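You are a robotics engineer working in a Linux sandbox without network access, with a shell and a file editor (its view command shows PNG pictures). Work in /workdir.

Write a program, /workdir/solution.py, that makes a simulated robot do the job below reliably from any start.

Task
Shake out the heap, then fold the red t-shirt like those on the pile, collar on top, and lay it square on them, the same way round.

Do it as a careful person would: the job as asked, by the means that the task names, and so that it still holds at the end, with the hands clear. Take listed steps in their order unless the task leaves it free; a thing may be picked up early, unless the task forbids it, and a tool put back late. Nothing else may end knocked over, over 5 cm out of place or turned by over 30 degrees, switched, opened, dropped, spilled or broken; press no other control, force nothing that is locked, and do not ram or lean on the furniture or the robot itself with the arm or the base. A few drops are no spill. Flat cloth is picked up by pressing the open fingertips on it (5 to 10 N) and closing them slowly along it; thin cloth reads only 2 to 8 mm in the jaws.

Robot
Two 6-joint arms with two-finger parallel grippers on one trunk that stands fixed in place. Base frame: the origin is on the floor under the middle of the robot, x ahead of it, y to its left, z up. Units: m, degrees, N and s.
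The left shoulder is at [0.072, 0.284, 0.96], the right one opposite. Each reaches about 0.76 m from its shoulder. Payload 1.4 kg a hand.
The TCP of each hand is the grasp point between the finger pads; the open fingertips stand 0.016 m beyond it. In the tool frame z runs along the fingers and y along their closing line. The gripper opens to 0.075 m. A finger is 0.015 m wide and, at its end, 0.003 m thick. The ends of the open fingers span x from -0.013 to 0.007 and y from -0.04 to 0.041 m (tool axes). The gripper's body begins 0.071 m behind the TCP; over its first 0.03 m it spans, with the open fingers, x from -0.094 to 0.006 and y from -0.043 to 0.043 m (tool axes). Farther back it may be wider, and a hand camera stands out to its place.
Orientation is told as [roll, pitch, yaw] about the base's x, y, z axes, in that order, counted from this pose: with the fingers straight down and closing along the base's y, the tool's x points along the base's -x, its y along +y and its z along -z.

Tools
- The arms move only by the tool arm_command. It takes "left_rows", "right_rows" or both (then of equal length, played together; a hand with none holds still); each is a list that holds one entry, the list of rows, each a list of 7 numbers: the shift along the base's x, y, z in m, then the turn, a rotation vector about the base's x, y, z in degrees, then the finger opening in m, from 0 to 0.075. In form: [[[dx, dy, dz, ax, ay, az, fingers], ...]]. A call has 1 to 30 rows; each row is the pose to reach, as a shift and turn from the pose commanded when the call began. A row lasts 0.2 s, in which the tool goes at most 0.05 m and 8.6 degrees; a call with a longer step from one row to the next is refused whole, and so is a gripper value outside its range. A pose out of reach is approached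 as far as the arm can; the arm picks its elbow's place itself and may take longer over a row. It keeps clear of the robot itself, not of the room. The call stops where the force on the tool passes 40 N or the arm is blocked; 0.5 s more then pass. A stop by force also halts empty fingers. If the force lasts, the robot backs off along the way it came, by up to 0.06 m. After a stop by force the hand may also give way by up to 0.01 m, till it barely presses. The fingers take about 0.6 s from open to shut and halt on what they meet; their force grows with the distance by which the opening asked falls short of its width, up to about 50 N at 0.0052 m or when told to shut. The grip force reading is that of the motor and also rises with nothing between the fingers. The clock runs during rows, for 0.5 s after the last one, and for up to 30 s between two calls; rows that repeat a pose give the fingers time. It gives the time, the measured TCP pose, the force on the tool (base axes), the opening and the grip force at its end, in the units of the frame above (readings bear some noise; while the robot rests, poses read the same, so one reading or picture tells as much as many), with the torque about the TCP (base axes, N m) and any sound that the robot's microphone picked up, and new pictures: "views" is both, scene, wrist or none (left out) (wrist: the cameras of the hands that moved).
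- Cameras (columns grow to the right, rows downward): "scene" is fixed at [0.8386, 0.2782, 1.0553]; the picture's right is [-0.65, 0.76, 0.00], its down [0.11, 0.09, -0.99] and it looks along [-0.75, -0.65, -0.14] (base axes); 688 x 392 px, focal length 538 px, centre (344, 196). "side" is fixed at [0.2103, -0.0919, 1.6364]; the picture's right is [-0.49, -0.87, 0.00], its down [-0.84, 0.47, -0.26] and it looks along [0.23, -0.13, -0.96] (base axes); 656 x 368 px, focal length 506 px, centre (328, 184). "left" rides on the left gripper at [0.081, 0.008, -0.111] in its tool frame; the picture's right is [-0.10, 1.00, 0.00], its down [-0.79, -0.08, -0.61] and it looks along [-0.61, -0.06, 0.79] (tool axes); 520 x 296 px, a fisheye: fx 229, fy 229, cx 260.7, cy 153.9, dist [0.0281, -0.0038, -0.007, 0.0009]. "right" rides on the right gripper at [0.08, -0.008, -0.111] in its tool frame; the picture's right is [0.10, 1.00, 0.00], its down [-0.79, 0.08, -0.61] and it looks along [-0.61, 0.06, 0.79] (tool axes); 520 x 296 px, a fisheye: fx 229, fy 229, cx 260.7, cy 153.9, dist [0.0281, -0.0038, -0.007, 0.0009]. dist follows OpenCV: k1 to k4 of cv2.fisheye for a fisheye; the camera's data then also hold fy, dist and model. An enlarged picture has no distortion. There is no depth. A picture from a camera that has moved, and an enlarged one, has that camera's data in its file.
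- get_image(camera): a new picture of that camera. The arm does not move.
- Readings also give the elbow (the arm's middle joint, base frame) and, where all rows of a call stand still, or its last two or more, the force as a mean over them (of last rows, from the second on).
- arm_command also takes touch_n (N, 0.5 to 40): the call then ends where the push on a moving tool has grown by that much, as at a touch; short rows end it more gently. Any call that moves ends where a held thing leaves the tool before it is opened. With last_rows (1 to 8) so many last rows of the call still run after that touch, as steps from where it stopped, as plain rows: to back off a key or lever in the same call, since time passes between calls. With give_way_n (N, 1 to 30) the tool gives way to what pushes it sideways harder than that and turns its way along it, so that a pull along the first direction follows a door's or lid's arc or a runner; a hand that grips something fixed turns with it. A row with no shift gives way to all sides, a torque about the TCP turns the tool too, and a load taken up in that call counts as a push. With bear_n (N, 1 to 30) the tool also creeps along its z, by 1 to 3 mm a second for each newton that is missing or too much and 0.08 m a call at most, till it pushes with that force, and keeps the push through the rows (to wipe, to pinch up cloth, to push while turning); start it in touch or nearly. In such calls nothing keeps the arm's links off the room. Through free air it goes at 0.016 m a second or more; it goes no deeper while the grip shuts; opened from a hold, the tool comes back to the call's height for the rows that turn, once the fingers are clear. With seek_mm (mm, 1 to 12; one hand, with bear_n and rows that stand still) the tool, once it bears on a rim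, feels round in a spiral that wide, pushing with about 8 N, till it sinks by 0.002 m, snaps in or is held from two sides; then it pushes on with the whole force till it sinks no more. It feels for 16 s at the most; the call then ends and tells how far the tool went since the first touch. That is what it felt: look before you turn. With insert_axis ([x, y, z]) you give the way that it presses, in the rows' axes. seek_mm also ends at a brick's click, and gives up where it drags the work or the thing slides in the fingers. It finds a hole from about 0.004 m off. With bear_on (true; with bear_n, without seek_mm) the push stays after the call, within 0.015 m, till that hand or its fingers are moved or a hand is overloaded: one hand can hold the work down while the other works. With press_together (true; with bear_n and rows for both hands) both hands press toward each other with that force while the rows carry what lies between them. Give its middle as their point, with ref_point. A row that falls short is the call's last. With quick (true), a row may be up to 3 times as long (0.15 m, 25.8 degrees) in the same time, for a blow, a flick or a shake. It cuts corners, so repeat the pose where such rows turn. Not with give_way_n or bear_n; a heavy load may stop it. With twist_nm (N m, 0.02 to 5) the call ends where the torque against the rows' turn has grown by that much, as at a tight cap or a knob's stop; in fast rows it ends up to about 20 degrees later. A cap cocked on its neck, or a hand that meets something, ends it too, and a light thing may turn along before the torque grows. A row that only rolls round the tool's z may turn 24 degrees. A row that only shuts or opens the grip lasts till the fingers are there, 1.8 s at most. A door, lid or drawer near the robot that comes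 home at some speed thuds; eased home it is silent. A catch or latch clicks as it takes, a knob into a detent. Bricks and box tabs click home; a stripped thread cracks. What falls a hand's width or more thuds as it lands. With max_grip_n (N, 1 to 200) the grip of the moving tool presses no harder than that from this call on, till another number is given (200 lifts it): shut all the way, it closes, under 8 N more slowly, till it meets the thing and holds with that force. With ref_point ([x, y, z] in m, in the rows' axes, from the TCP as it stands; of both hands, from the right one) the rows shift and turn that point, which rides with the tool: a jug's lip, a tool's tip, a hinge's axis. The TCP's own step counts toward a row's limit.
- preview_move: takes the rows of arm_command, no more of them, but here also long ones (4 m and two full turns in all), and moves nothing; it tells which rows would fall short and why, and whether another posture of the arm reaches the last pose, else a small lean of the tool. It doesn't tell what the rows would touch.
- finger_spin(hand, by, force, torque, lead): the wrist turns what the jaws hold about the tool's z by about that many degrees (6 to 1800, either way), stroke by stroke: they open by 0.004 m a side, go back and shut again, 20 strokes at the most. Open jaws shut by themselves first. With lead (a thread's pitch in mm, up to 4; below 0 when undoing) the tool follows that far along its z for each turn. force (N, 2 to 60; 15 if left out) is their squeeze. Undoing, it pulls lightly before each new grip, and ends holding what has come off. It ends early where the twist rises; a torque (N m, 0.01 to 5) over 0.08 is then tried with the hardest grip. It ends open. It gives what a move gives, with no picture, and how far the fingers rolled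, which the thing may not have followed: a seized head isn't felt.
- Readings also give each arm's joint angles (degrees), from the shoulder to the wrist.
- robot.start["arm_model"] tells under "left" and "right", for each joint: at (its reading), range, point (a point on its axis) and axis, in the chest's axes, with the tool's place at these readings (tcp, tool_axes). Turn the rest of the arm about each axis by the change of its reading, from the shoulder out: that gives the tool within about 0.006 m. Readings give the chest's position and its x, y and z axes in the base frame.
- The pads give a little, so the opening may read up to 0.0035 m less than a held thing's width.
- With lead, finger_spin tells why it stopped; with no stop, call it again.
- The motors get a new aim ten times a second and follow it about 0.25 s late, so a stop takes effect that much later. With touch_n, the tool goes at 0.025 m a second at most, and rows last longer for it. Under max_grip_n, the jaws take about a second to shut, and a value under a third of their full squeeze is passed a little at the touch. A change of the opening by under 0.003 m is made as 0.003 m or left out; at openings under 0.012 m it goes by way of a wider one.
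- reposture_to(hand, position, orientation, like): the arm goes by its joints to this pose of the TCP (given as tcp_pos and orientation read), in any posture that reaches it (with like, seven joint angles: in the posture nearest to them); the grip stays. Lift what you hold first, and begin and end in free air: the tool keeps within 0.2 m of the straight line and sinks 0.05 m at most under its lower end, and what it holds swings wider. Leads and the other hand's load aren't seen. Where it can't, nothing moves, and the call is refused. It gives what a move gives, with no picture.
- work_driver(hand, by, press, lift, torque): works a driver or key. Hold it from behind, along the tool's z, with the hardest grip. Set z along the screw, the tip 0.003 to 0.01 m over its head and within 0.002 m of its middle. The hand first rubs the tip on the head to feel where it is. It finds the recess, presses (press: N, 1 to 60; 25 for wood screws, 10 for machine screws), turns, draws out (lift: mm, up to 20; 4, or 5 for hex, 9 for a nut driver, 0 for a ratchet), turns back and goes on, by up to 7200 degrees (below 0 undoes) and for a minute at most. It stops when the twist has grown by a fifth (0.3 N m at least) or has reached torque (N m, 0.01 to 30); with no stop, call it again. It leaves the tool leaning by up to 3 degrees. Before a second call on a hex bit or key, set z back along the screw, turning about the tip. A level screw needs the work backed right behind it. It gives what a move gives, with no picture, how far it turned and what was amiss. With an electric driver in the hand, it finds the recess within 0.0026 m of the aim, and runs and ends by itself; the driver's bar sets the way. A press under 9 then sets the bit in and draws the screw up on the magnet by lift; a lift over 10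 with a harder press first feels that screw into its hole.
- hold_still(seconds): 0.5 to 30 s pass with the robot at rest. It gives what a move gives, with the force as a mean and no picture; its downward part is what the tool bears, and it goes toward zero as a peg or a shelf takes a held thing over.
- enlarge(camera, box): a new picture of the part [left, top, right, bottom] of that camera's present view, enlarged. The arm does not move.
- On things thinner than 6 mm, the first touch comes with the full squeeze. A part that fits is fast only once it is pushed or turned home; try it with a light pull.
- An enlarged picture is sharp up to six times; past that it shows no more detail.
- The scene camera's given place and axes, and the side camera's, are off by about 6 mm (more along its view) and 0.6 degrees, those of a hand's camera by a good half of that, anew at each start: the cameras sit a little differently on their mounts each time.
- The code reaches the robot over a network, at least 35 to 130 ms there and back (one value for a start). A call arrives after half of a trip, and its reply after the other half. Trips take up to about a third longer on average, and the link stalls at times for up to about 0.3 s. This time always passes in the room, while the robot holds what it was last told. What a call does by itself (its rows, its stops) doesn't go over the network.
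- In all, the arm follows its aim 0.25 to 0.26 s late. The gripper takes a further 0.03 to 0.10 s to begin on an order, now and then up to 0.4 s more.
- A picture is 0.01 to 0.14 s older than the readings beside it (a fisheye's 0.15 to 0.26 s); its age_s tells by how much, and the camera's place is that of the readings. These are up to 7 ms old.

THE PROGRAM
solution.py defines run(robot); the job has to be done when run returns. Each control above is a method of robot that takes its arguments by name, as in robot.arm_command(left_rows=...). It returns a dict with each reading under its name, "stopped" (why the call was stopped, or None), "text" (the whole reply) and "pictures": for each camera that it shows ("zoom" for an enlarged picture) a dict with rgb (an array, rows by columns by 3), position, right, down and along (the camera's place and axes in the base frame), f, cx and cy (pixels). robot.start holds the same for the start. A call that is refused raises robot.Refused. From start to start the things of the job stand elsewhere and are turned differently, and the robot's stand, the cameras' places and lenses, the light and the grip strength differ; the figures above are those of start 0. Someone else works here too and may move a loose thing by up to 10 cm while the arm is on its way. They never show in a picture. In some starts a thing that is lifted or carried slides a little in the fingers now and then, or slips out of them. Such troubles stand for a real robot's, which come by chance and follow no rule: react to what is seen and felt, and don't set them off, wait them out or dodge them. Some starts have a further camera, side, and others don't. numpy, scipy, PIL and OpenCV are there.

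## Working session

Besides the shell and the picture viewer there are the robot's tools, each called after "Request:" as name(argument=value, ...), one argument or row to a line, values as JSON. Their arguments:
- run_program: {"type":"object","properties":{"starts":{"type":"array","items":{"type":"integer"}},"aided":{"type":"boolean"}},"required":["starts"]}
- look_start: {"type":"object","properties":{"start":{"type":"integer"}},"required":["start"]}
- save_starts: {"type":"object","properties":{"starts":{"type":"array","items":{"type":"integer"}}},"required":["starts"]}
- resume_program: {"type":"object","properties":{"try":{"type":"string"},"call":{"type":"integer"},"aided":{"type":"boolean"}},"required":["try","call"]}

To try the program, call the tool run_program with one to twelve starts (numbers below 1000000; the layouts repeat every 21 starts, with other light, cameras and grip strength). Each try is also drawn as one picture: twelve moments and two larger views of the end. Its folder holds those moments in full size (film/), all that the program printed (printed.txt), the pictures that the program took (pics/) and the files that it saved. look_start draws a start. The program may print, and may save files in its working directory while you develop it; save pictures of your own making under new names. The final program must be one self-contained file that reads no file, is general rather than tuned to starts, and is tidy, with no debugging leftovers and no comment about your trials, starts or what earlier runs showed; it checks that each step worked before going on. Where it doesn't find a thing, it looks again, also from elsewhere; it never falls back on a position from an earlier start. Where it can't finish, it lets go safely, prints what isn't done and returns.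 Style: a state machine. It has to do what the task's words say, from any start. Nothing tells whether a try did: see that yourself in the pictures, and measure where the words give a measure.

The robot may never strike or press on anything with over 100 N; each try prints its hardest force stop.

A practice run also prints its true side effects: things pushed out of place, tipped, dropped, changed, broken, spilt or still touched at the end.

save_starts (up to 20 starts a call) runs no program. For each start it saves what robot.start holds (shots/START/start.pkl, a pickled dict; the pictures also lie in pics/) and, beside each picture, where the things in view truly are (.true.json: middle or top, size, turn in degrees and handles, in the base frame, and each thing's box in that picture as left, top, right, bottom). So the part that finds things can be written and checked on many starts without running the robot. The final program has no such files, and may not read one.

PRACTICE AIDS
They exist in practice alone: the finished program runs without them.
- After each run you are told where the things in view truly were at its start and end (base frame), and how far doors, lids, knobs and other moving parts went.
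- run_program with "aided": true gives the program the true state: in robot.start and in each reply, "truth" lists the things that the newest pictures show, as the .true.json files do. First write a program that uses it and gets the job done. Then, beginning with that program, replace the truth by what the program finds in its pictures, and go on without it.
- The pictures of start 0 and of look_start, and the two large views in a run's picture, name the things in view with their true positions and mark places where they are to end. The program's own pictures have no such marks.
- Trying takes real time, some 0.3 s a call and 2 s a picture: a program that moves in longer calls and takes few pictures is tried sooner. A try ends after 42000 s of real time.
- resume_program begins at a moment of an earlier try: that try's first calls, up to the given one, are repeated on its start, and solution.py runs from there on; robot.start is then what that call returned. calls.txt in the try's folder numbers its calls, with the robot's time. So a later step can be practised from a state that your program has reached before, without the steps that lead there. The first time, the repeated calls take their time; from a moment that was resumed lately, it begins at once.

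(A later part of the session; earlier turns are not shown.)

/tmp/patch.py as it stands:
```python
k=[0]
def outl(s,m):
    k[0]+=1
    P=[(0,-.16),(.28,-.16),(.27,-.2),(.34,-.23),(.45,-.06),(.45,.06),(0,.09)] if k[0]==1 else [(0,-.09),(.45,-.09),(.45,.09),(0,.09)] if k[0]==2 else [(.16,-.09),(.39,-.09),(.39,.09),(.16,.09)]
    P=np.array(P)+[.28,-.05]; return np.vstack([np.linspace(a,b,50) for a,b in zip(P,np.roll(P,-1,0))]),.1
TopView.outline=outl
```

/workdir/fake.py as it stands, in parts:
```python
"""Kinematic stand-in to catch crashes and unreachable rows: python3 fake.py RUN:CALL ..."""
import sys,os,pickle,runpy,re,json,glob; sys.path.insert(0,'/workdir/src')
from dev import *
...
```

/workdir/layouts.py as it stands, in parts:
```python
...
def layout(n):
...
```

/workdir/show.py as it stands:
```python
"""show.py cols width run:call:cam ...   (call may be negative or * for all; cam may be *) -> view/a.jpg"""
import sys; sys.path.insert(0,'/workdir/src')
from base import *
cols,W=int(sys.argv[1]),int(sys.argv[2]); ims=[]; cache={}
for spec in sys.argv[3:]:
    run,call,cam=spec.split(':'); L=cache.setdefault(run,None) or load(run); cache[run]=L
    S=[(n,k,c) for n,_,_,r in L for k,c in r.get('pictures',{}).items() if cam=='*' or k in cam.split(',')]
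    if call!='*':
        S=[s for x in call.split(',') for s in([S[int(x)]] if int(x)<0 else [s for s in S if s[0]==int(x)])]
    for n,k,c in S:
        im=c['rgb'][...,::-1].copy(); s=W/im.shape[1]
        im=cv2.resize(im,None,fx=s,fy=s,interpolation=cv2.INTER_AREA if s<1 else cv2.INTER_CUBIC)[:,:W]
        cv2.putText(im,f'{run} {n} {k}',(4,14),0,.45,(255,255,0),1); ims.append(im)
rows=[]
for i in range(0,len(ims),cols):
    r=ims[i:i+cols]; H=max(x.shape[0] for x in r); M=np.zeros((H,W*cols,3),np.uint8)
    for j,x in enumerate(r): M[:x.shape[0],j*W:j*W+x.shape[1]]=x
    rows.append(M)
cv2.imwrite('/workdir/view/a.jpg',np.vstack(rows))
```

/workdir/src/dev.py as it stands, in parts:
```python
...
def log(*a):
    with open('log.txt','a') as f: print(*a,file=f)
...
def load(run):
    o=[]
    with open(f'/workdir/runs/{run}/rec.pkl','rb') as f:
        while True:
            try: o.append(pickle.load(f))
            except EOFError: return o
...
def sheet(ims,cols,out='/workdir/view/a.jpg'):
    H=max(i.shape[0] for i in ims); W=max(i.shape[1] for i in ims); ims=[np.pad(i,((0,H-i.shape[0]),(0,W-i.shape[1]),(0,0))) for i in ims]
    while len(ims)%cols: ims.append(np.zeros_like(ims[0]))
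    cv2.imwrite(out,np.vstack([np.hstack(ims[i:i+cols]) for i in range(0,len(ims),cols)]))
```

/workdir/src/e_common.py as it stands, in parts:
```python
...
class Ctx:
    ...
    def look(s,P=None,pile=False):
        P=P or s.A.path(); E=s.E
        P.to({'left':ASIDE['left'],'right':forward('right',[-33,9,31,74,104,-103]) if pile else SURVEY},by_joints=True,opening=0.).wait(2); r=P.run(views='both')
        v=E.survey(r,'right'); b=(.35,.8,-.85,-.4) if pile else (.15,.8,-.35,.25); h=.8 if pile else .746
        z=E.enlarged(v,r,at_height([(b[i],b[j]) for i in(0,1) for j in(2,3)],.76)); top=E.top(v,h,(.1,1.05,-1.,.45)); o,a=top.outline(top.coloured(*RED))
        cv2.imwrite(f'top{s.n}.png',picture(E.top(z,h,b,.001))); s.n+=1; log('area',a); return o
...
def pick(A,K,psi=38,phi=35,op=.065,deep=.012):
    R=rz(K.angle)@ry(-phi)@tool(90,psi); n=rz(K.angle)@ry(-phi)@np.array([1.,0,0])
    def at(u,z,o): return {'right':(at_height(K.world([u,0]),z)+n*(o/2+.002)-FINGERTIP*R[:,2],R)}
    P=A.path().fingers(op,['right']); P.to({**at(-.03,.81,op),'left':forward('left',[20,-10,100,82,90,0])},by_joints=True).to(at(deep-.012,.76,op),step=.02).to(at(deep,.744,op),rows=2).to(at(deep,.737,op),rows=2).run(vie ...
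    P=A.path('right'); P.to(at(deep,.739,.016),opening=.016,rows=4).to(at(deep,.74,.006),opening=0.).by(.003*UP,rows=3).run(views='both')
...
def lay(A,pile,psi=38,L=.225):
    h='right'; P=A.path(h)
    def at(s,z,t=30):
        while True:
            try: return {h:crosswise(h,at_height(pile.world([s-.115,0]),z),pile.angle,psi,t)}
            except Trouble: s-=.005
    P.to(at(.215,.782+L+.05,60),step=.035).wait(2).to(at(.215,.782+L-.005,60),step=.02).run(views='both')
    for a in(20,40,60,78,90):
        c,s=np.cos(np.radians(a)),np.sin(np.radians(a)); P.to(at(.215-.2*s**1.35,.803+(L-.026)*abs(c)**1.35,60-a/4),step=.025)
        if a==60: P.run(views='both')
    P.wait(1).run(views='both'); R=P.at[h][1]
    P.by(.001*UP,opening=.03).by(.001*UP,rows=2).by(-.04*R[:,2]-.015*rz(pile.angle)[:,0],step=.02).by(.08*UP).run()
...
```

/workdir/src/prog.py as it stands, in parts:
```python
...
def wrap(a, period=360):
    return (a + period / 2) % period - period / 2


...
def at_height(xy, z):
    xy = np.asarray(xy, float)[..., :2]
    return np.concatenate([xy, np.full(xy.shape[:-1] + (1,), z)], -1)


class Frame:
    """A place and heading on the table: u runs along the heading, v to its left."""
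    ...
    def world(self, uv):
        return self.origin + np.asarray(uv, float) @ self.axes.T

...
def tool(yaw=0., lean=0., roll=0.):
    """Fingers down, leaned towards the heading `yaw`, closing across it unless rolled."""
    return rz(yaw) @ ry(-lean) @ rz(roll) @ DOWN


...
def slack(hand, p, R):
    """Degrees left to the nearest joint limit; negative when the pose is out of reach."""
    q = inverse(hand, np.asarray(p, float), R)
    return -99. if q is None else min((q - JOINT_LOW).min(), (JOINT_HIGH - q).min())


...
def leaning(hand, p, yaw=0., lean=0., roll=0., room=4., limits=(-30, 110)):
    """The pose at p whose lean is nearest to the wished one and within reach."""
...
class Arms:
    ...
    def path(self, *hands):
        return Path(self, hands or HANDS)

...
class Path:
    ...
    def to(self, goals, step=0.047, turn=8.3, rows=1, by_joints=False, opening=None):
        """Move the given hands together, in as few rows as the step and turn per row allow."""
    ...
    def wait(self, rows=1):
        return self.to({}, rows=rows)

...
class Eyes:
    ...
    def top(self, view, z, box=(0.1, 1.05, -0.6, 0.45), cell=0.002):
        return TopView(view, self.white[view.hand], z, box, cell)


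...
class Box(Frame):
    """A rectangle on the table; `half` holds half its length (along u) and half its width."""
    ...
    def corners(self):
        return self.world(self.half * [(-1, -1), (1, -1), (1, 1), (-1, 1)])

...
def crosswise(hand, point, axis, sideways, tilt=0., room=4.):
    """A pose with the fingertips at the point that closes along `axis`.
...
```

```bash
cd /workdir; R=$(ls -d runs/*_start13 | tail -1); echo $R; cut -c1-200 $R/log.txt; rm -f view/a.jpg; python3 show.py 4 470 "${R#runs/}:2,3,4,5,6,7:right,left" "${R#runs/}:3:scene" "${R#runs/}:10:zoom"
```

```text
runs/017_start13
#1 t179.1 72s | l [0.257 0.231 1.038] F[1 0 0] w0.0 g37 | r [ 0.468 -0.067  0.778] F[-1 -1  2] w64.8 g0 
     truth [[0.642, -0.051, 0.745], [0.618, -0.072, 0.744], [0.526, -0.05, 0.754], [0.54, -0.106, 0.757]] [0.642, -0.058, 0.742] 0.25 0.788
#2 t181.4 140s | r [ 0.45  -0.067  0.766] F[1 0 0] w6.0 g14 
     truth [[0.631, -0.052, 0.748], [0.599, -0.082, 0.755], [0.518, -0.051, 0.753], [0.533, -0.107, 0.755]] [0.638, -0.058, 0.742] 0.25 0.79
#3 t185.8 234s | l [0.359 0.124 1.005] F[0 0 2] w0.0 g37 | r [ 0.454 -0.201  1.047] F[2 0 1] w4.0 g51 
     truth [[0.528, -0.214, 0.84], [0.471, -0.225, 0.89], [0.461, -0.183, 0.91], [0.449, -0.239, 0.876]] [0.434, -0.211, 0.811] 0.12 1.065
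#4 t190.7 271s | l [0.359 0.053 1.004] F[0 2 2] w0.0 g36 | r [ 0.45  -0.417  1.071] F[-4  0 -4] w3.6 g51 
     truth [[0.389, -0.452, 0.856], [0.424, -0.409, 0.91], [0.456, -0.432, 0.929], [0.434, -0.379, 0.893]] [0.457, -0.389, 0.833] 0.12 1.085
#5 t193.9 161s | r [ 0.648 -0.584  1.011] F[1 0 1] w3.6 g51 
     truth [[0.609, -0.612, 0.797], [0.644, -0.581, 0.857], [0.678, -0.598, 0.879], [0.65, -0.554, 0.839]] [0.676, -0.545, 0.795] 0.11 1.023
#6 t196.6 113s | r [ 0.499 -0.643  0.888] F[ 2 -4  0] w3.6 g51 
     truth [[0.611, -0.6, 0.783], [0.585, -0.602, 0.797], [0.599, -0.622, 0.812], [0.64, -0.559, 0.782]] [0.679, -0.539, 0.774] 0.26 0.901
#7 t198.2 96s | r [ 0.472 -0.656  0.825] F[1 0 1] w3.6 g51 
     truth [[0.612, -0.601, 0.783], [0.581, -0.603, 0.796], [0.589, -0.626, 0.811], [0.635, -0.559, 0.782]] [0.669, -0.549, 0.773] 0.28 0.841
#8 t200.4 75s | r [ 0.426 -0.644  0.913] F[ 2 -1 -2] w29.6 g0 
#9 t205.5 16s | l [0.372 0.356 1.21 ] F[-2 -1 -3] w0.0 g36 | r [ 0.336 -0.58   1.367] F[-1 -1  1] w0.0 g34 
     truth [[0.612, -0.601, 0.783], [0.582, -0.603, 0.796], [0.59, -0.625, 0.811], [0.635, -0.559, 0.782]] [0.669, -0.548, 0.773] 0.29 0.831
area 0.037724
```

View /workdir/view/a.jpg

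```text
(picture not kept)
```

```bash
cd /workdir
python3 - <<'E'
import sys; sys.path.insert(0,'src')
from dev import *
from prog import *
a=cv2.imread('runs/017_start13/top0.png'); B=Box(.571,-.627,21,[.1145,.0945]); c=B.corners()
P=np.stack([(-.4-c[:,1])*1000,(.8-c[:,0])*1000],1).astype(np.int32); cv2.polylines(a,[P],True,(255,255,0),1)
L=load('017_start13'); s=[r for n,_,_,r in L if n==3][0]['pictures']['scene']['rgb'][...,::-1]
sheet([cv2.resize(a,None,fx=1.5,fy=1.5),cv2.resize(s[:,:450].copy(),None,fx=1.7,fy=1.7)],2)
E
```

```text
(no output)
```

View /workdir/view/a.jpg

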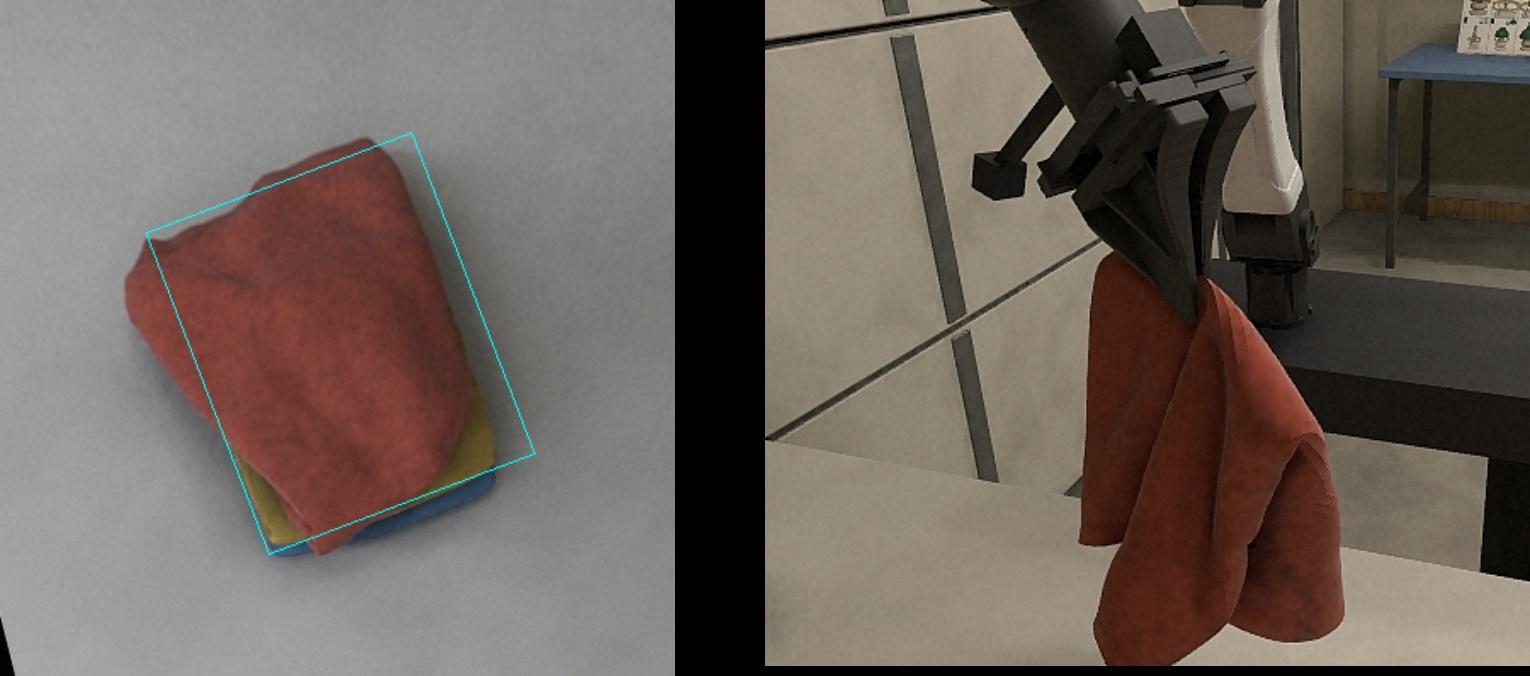

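```bash
cd /workdir && python3 - <<'E'
s=open('src/e_common.py').read()
s+='''
def carry(A,K,psi=38):
    P=A.path(); h='right'
    for u,z in((.03,.83),(.09,.93),(.1,1.02)): P.to({h:crosswise(h,at_height(K.world([u,0]),z),K.angle,-psi,0)},step=.045)
    P.to({h:leaning(h,[.47,-.2,1.06],60,psi),'left':leaning('left',[.36,.12,1.0],-45,40)}).run(views='both')
    P.to({h:leaning(h,[.5,-.32,1.06],0,psi+6)}).to({h:leaning(h,[.52,-.45,1.07],-60,psi+6)}).run(views='both')
def report(C):
    a=cv2.imread(f'top{C.n-1}.png'); c=Box(.571,-.627,21,[.1145,.0945]).corners()
    cv2.polylines(a,[np.stack([(-.4-c[:,1])*1000,(.8-c[:,0])*1000],1).astype(np.int32)],True,(255,255,0),1); cv2.imwrite('final.png',a)
'''
s=s.replace("        if a==60: P.run(views='both')\n    P.wait(1).run(views='both'); R=P.at[h][1]","    P.wait(1); R=P.at[h][1]")
open('src/e_common.py','w').write(s)
E
cat > solution.py <<'E'
import sys; sys.path.insert(0,'/workdir/src')
from e_common import *
def run(robot):
    C=Ctx(robot); A=C.A; K=Frame(.433,-.036,-4.5)
    pick(A,K,phi=45,deep=.022,op=.07); carry(A,K); lay(A,C.pile); C.look(pile=True); report(C)
E
python3 fake.py 016_start13:15
cat > res.py <<'E'
import sys,glob; sys.path.insert(0,'/workdir/src')
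from dev import *
R=sorted(glob.glob('/workdir/runs/*_start13'))[-1]; os.system(f'rm -f /workdir/view/a.jpg; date; echo {R}; cut -c1-170 {R}/log.txt'); L=load(R.split('/')[-1]); ims=[]
if os.path.exists(R+'/final.png'): ims.append(cv2.imread(R+'/final.png'))
for spec in sys.argv[1:]:
    n,c=spec.split(':'); a=L[int(n)][3]['pictures'][c]['rgb'][...,::-1]; a=a[:,:450] if c=='scene' else a; ims.append(cv2.resize(a.copy(),(450,int(450*a.shape[0]/a.shape[1]))))
sheet(ims,4)
E
```

```text
016_start13:15 t 28 0 [] []
```

Request:
resume_program(
  try="016_start13",
  call=48,
  aided=true,
)

```text
start 13: the program ran to its end; ended at 203 s after 8 calls; force stops 0; side effects: none; picture: runs/018_start13/film.png
truly, at the start (base frame, m): red t-shirt middle [0.356, -0.263, 0.774], its own corners (two of the hem, then the upper outer ends) [[0.29, -0.264, 0.742], [0.337, -0.267, 0.742], [0.385, -0.357, 0.741], [0.307, -0.19, 0.741]], the middle of its top edge [0.429, -0.263, 0.747], 19% lying open; cardboard flat middle [0.487, 0.104, 0.767], turned -97.0 degrees
truly, at the end (base frame, m): red t-shirt middle [0.598, -0.598, 0.802], its own corners (two of the hem, then the upper outer ends) [[0.651, -0.628, 0.783], [0.594, -0.636, 0.783], [0.635, -0.571, 0.785], [0.659, -0.547, 0.79]], the middle of its top edge [0.694, -0.573, 0.772], 24% lying open
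```

```bash
cd /workdir && python3 res.py 3:scene 4:scene 3:right
```

```text
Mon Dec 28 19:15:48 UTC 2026
/workdir/runs/018_start13
#1 t179.4 59s | l [0.256 0.231 1.037] F[2 0 0] w0.0 g37 | r [ 0.475 -0.046  0.786] F[-2 -1  4] w70.0 g0 
     truth [[0.646, -0.054, 0.745], [0.622, -0.073, 0.745], [0.53, -0.049, 0.754], [0.542, -0.105, 0.757]] [0.646, -0.06, 0.742] 0.26 0.788
#2 t181.7 109s | r [ 0.456 -0.046  0.765] F[1 0 0] w4.0 g9 
     truth [[0.644, -0.051, 0.745], [0.62, -0.073, 0.746], [0.529, -0.049, 0.753], [0.542, -0.104, 0.757]] [0.646, -0.06, 0.742] 0.26 0.788
#3 t185.8 166s | l [0.359 0.124 1.004] F[0 0 0] w0.0 g37 | r [ 0.474 -0.202  1.056] F[7 0 3] w3.6 g7 
     truth [[0.526, -0.201, 0.829], [0.512, -0.272, 0.848], [0.486, -0.217, 0.874], [0.441, -0.248, 0.856]] [0.453, -0.205, 0.807] 0.12 1.05
#4 t189.6 99s | l [0.359 0.124 1.004] F[0 1 2] w0.0 g37 | r [ 0.518 -0.448  1.069] F[-5  2 -4] w3.2 g6 
     truth [[0.508, -0.523, 0.842], [0.456, -0.49, 0.854], [0.492, -0.474, 0.862], [0.504, -0.426, 0.844]] [0.536, -0.468, 0.815] 0.11 1.06
#5 t192.8 59s | r [ 0.649 -0.584  1.013] F[1 0 2] w2.0 g51 
     truth [[0.656, -0.623, 0.786], [0.599, -0.636, 0.811], [0.636, -0.571, 0.791], [0.659, -0.545, 0.791]] [0.697, -0.577, 0.777] 0.13 1.009
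#6 t198.1 60s | r [ 0.425 -0.645  0.914] F[ 2  0 -2] w30.0 g0 
#7 t203.1 10s | l [0.372 0.354 1.209] F[-2 -2 -4] w0.0 g36 | r [ 0.336 -0.579  1.367] F[ 0  0 -2] w0.8 g0 
     truth [[0.651, -0.628, 0.783], [0.594, -0.636, 0.783], [0.635, -0.571, 0.785], [0.659, -0.547, 0.79]] [0.694, -0.573, 0.772] 0.24 0.838
area 0.032172
```

View /workdir/view/a.jpg

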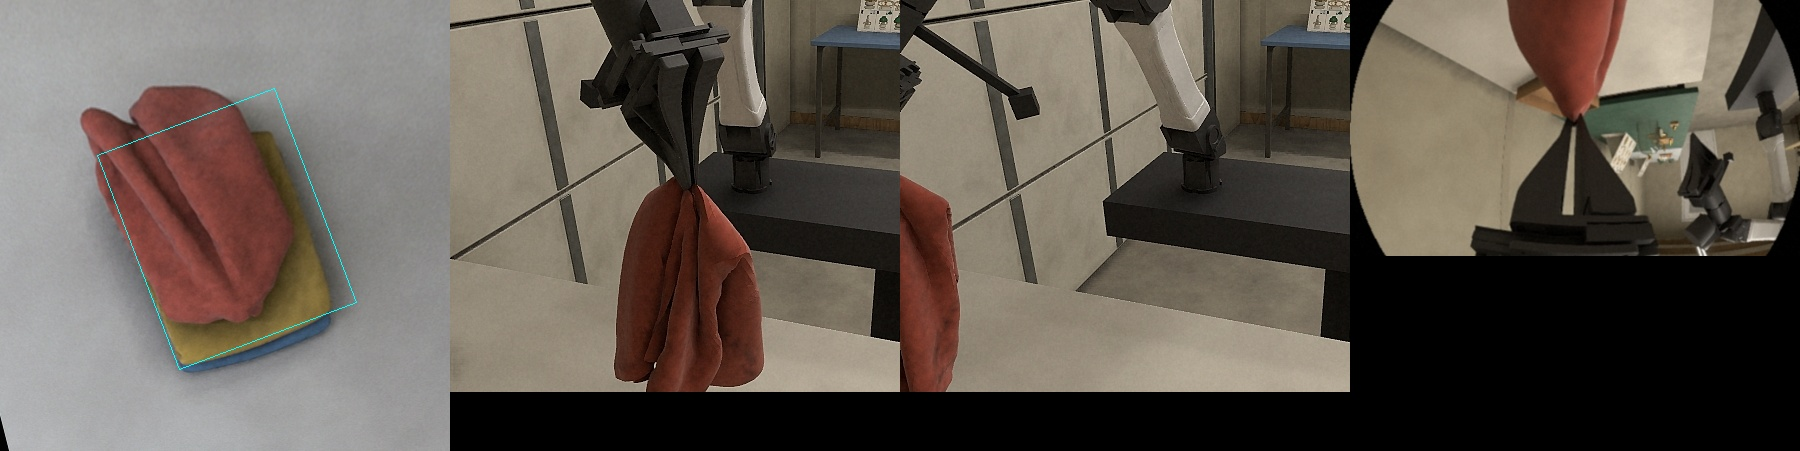

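```bash
cd /workdir
cat > /tmp/a.py <<'E'
import sys; sys.path.insert(0,'/workdir')
from layouts import *
from coll import *
for x in(.43,.47,.51,.55):
  o=f'{x}'
  for roll in(90,-90):
    ok=[t for t in range(0,92,2) if slack('right',np.array([x,-.145,.77]),tool(36,t,roll))>3]; o+=f' roll {roll}: {ok[0]}..{ok[-1]}'
  print(o)
for n in range(16):
    p=layout(n)['folded yellow t-shirt']; a=wrap(p['yaw']+90); F=Frame(*p['centre'][:2],a); c=F.world([-.11,.088]); D=Frame(*c,a-39.5); o=f'{n:2d} ax {a:4.0f}'
    for roll in(90,-90):
        def T(s,z): return [t for t in range(0,104,2) if slack('right',at_height(D.world([s,0]),z)-.016*tool(D.angle,t,roll)[:,2],tool(D.angle,t,roll))>2]
        S=[s for s in np.arange(0,.2801,.01) if T(s,1.03)]; e=T(.035,.80); m=T(max(S),1.03) if S else [0]
        o+=f" | {roll}: smax {max(S) if S else -1:.2f} t {m[0]:3d}..{m[-1]:3d} end {(e[0],e[-1]) if e else None}"
    print(o)
E
python3 /tmp/a.py
```

```text
0.43 roll 90: 0..62 roll -90: 0..66
0.47 roll 90: 0..66 roll -90: 0..72
0.51 roll 90: 0..70 roll -90: 0..76
0.55 roll 90: 0..76 roll -90: 0..82
 0 ax    2 | 90: smax 0.28 t  52..102 end (0, 68) | -90: smax 0.28 t  52..102 end (0, 70)
 1 ax   20 | 90: smax 0.28 t  62..102 end (56, 80) | -90: smax 0.28 t  76..102 end (2, 86)
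 2 ax  -31 | 90: smax 0.17 t  88..102 end (32, 102) | -90: smax 0.22 t  88..102 end (18, 92)
 3 ax   27 | 90: smax 0.23 t  86..102 end (62, 92) | -90: smax 0.16 t  88..102 end (38, 102)
 4 ax   20 | 90: smax 0.25 t  92.. 98 end (32, 88) | -90: smax 0.20 t  90..100 end (26, 96)
 5 ax   28 | 90: smax 0.28 t  74..102 end (68, 86) | -90: smax 0.24 t  88..102 end (20, 94)
 6 ax   17 | 90: smax 0.28 t  82..102 end (4, 82) | -90: smax 0.25 t  92..100 end (14, 90)
 7 ax  -11 | 90: smax 0.28 t  68..102 end (0, 76) | -90: smax 0.28 t  68..102 end (0, 74)
 8 ax  -20 | 90: smax 0.28 t  44..102 end (0, 70) | -90: smax 0.28 t  40..102 end (0, 64)
 9 ax  -24 | 90: smax 0.19 t  88..102 end (28, 98) | -90: smax 0.24 t  84..102 end (52, 90)
10 ax   -7 | 90: smax 0.22 t  88..102 end (18, 88) | -90: smax 0.22 t  86..102 end (16, 88)
11 ax    4 | 90: smax 0.18 t  86..102 end (26, 96) | -90: smax 0.19 t  90..100 end (24, 94)
12 ax   22 | 90: smax 0.28 t  44..102 end (58, 72) | -90: smax 0.28 t  54..102 end (0, 80)Traceback (most recent call last):
  File "/tmp/a.py", line 10, in <module>
    p=layout(n)['folded yellow t-shirt']; a=wrap(p['yaw']+90); F=Frame(*p['centre'][:2],a); c=F.world([-.11,.088]); D=Frame(*c,a-39.5); o=f'{n:2d} ax {a:4.0f}'
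      ~~~~~~^^^
  File "/workdir/layouts.py", line 10, in layout
    for _,_,_,r in load(run.split('/')[-1]):
                   ~~~~^^^^^^^^^^^^^^^^^^^^
  File "/workdir/src/dev.py", line 30, in load
    with open(f'/workdir/runs/{run}/rec.pkl','rb') as f:
         ~~~~^^^^^^^^^^^^^^^^^^^^^^^^^^^^^^^^^^^^^
FileNotFoundError: [Errno 2] No such file or directory: '/workdir/runs/014_start13/rec.pkl'
```

```bash
cd /workdir && ls && wc -l src/*.py && cat solution.py
```

```text
build.py
calib_an.py
coll.py
exp
fake.py
hand_masks.pkl
layouts.py
mont.py
pics
res.py
runs
shots
show.py
solution.py
src
start0
top.py
view
vs2.py
vsearch.py
  194 src/base.py
   39 src/dev.py
   91 src/e_common.py
  141 src/p1_geom.py
  106 src/p2_arms.py
  257 src/p3_cam.py
   74 src/p4_things.py
   56 src/p5_moves.py
  634 src/prog.py
 1592 total
import sys; sys.path.insert(0,'/workdir/src')
from e_common import *
def run(robot):
    C=Ctx(robot); A=C.A; K=Frame(.433,-.036,-4.5)
    pick(A,K,phi=45,deep=.022,op=.07); carry(A,K); lay(A,C.pile); C.look(pile=True); report(C)
```

```bash
cd /workdir && cat src/p1_geom.py src/p2_arms.py
```

```text
"""Shake out a red t-shirt, fold it like those on the pile and lay it on them."""
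import cv2
import numpy as np
from scipy.ndimage import map_coordinates
from scipy.optimize import least_squares, minimize
from scipy.spatial.transform import Rotation

HANDS = ('left', 'right')
TABLE_Z = 0.74
UP = np.array([0., 0., 1.])


class Trouble(Exception):
    """A step did not work; the message says how."""


# ---------------------------------------------------------------- geometry

def rx(a):
    c, s = np.cos(np.radians(a)), np.sin(np.radians(a))
    return np.array([[1, 0, 0], [0, c, -s], [0, s, c]])


def ry(a):
    c, s = np.cos(np.radians(a)), np.sin(np.radians(a))
    return np.array([[c, 0, s], [0, 1, 0], [-s, 0, c]])


def rz(a):
    c, s = np.cos(np.radians(a)), np.sin(np.radians(a))
    return np.array([[c, -s, 0], [s, c, 0], [0, 0, 1]])


def to_rotvec(R):
    return Rotation.from_matrix(R).as_rotvec(degrees=True)


def from_rotvec(v):
    return Rotation.from_rotvec(v, degrees=True).as_matrix()


def heading(v):
    return float(np.degrees(np.arctan2(v[1], v[0])))


def wrap(a, period=360):
    return (a + period / 2) % period - period / 2


def unit(v):
    return v / np.linalg.norm(v, axis=-1, keepdims=True)


def at_height(xy, z):
    xy = np.asarray(xy, float)[..., :2]
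    return np.concatenate([xy, np.full(xy.shape[:-1] + (1,), z)], -1)


class Frame:
    """A place and heading on the table: u runs along the heading, v to its left."""

    def __init__(self, x, y, angle):
        self.origin, self.angle = np.array([x, y], float), float(angle)
        self.axes = rz(angle)[:2, :2]

    def world(self, uv):
        return self.origin + np.asarray(uv, float) @ self.axes.T

    def local(self, xy):
        return (np.asarray(xy, float)[..., :2] - self.origin) @ self.axes


# -------------------------------------------------------------- kinematics

DOWN = np.diag([-1., 1., -1.])
SIDE = {'left': 1., 'right': -1.}
BASE = {'left': np.array([0.06, 0.3, 0.96]), 'right': np.array([0.06, -0.3, 0.96])}
UPPER_ARM, FOREARM, FOREARM_RISE, WRIST_LINK = 0.264, 0.245, 0.06, 0.074
WRIST_TO_TCP = np.array([0.044, 0., 0.1663])
FINGERTIP = 0.016
JOINT_LOW = np.array([-148., -88., 18., -88., 2., -118.])
JOINT_HIGH = np.array([173., 118., 175., 88., 178., 118.])


def tool(yaw=0., lean=0., roll=0.):
    """Fingers down, leaned towards the heading `yaw`, closing across it unless rolled."""
    return rz(yaw) @ ry(-lean) @ rz(roll) @ DOWN


def forward(hand, q):
    s = -SIDE[hand]
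    R = rz(s * q[0])
    p = BASE[hand] + R @ [0.02, 0, 0]
    R = R @ ry(q[1])
    p = p + R @ [0, 0, UPPER_ARM]
    R = R @ ry(q[2] - 90)
    p = p + R @ [FOREARM, 0, FOREARM_RISE]
    R = R @ ry(q[3] - 90)
    p = p + R @ [0, 0, -WRIST_LINK]
    R = R @ rx(-s * (q[4] - 90)) @ rz(-s * q[5]) @ DOWN
    return p + R @ WRIST_TO_TCP, R


def inverse(hand, p, R):
    s = -SIDE[hand]
    w = p - R @ WRIST_TO_TCP - BASE[hand]
    azimuth = heading(w)
    M = rz(-azimuth) @ R @ DOWN
    pitch = np.arctan2(M[0, 2], M[2, 2])
    swing = np.degrees(np.arcsin(np.clip(-M[1, 2], -1, 1)))
    roll = np.degrees(np.arctan2(M[1, 0], M[1, 1]))
    x = np.hypot(w[0], w[1]) - 0.02 + WRIST_LINK * np.sin(pitch)
    z = w[2] + WRIST_LINK * np.cos(pitch)
    fore = np.hypot(FOREARM, FOREARM_RISE)
    c = (x * x + z * z - UPPER_ARM ** 2 - fore ** 2) / (2 * UPPER_ARM * fore)
    if abs(c) > 1:
        return None
    bend = np.arccos(c)
    q2 = np.degrees(np.arctan2(x, z) - np.arctan2(fore * np.sin(bend), UPPER_ARM + fore * c))
    q3 = np.degrees(bend + np.arctan2(FOREARM_RISE, FOREARM))
    return np.array([s * azimuth, q2, q3, np.degrees(pitch) - q2 - q3 + 180, 90 - s * swing, -s * roll])


def slack(hand, p, R):
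    """Degrees left to the nearest joint limit; negative when the pose is out of reach."""
    q = inverse(hand, np.asarray(p, float), R)
    return -99. if q is None else min((q - JOINT_LOW).min(), (JOINT_HIGH - q).min())


def within_reach(hand, p, R):
    """The pose itself or, if it lies just beyond the arm's reach, the nearest one towards the shoulder."""
    inward = unit(BASE[hand] - p + R @ WRIST_TO_TCP)
    for distance in np.arange(0, 0.06, 0.002):
        if inverse(hand, p + (distance - 0.003) * inward, R) is not None and slack(hand, p + distance * inward, R) > 0.5:
            return p + distance * inward, R
    return p, R


def read_pose(reply, hand):
    turn = Rotation.from_euler('xyz', reply[hand + '_orientation'], degrees=True)
    return np.array(reply[hand + '_tcp_pos']), turn.as_matrix() @ DOWN


def leaning(hand, p, yaw=0., lean=0., roll=0., room=4., limits=(-30, 110)):
    """The pose at p whose lean is nearest to the wished one and within reach."""
    p = np.array(p, float)
    for trial in sorted(range(limits[0], limits[1] + 1, 2), key=lambda t: abs(t - lean)):
        R = tool(yaw, trial, roll)
        if slack(hand, p, R) > room:
            return p, R
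    raise Trouble(f'the {hand} hand cannot reach {np.round(p, 2)}')


# ------------------------------------------------------------------ motion

class Arms:
    """Keeps the commanded poses and sends rows to the robot."""

    def __init__(self, robot):
        self.robot, self.reply = robot, robot.start
        self.aim = {h: read_pose(self.reply, h) for h in HANDS}
        self.opening = {h: self.width(h) if self.width(h) > 0.015 else 0. for h in HANDS}

    def width(self, hand):
        return min(self.reply[hand + '_gripper_width'], 0.075)

    def path(self, *hands):
        return Path(self, hands or HANDS)

    def play(self, rows, views=None, **options):
        count = len(next(iter(rows.values())))
        for first in range(0, count, 30):
            part = {h: r[first:first + 30] for h, r in rows.items()}
            arguments = {h + '_rows': [[[*map(float, p - self.aim[h][0]), *map(float, to_rotvec(R @ self.aim[h][1].T)),
                                         float(opening)] for p, R, opening in r]] for h, r in part.items()}
            if views and first + 30 >= count:
                arguments['views'] = views
            try:
                self.reply = self.robot.arm_command(**arguments, **options)
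            except self.robot.Refused as refusal:
                raise Trouble(f'a move was refused: {refusal}')
            short = next((line for line in self.reply['text'].splitlines() if 'out of reach' in line), None)
            cut = self.reply['stopped'] or short
            for h, r in part.items():
                self.aim[h] = read_pose(self.reply, h) if cut else r[-1][:2]
                self.opening[h] = r[-1][2]
                if cut:
                    self.opening[h] = self.width(h) if self.width(h) > 0.02 or r[0][2] > 0 else 0.
            if cut and not ('touch_n' in options and self.reply['stopped']):
                raise Trouble(cut)
            if cut:
                break
        return self.reply


class Path:
    """Rows for one or both hands, put together stretch by stretch."""

    def __init__(self, arms, hands):
        self.arms, self.rows = arms, {h: [] for h in hands}
        self.at, self.opening = dict(arms.aim), dict(arms.opening)

    @staticmethod
    def _between(hand, start, goal, count, by_joints):
        steps = np.arange(1, count + 1) / count
        if by_joints:
            a, b = inverse(hand, *start), inverse(hand, *goal)
            if a is not None and b is not None:
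                return [forward(hand, a + (b - a) * s) for s in steps]
        turn = to_rotvec(goal[1] @ start[1].T)
        return [within_reach(hand, start[0] + (goal[0] - start[0]) * s, from_rotvec(turn * s) @ start[1]) for s in steps]

    def to(self, goals, step=0.047, turn=8.3, rows=1, by_joints=False, opening=None):
        """Move the given hands together, in as few rows as the step and turn per row allow."""
        goals = {h: within_reach(h, np.array(g[0], float), g[1]) for h, g in goals.items()}
        while True:
            poses = {h: self._between(h, self.at[h], g, rows, by_joints) for h, g in goals.items()}
            need = max([max(np.linalg.norm(b[0] - a[0]) / step, np.linalg.norm(to_rotvec(b[1] @ a[1].T)) / turn)
                        for h in poses for a, b in zip([self.at[h]] + poses[h], poses[h])], default=0)
            if need <= 1 or rows > 90:
                break
            rows = max(rows + 1, int(rows * need))
        for h in self.rows:
            begin = self.opening[h]
            if h in goals:
                self.at[h] = goals[h]
                self.opening[h] = begin if opening is None else opening
            widths = np.linspace(begin, self.opening[h], rows + 1)[1:]
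            self.rows[h] += [(*pose, w) for pose, w in zip(poses.get(h, [self.at[h]] * rows), widths)]
        return self

    def by(self, shift, hands=None, **how):
        return self.to({h: (self.at[h][0] + shift, self.at[h][1]) for h in hands or self.rows}, **how)

    def wait(self, rows=1):
        return self.to({}, rows=rows)

    def fingers(self, opening, hands=None):
        """Set the opening for the rows that follow."""
        self.opening.update({h: opening for h in hands or self.rows})
        return self

    def run(self, **options):
        rows, self.rows = self.rows, {h: [] for h in self.rows}
        reply = self.arms.play(rows, **options)
        self.at, self.opening = dict(self.arms.aim), dict(self.arms.opening)
        return reply
```

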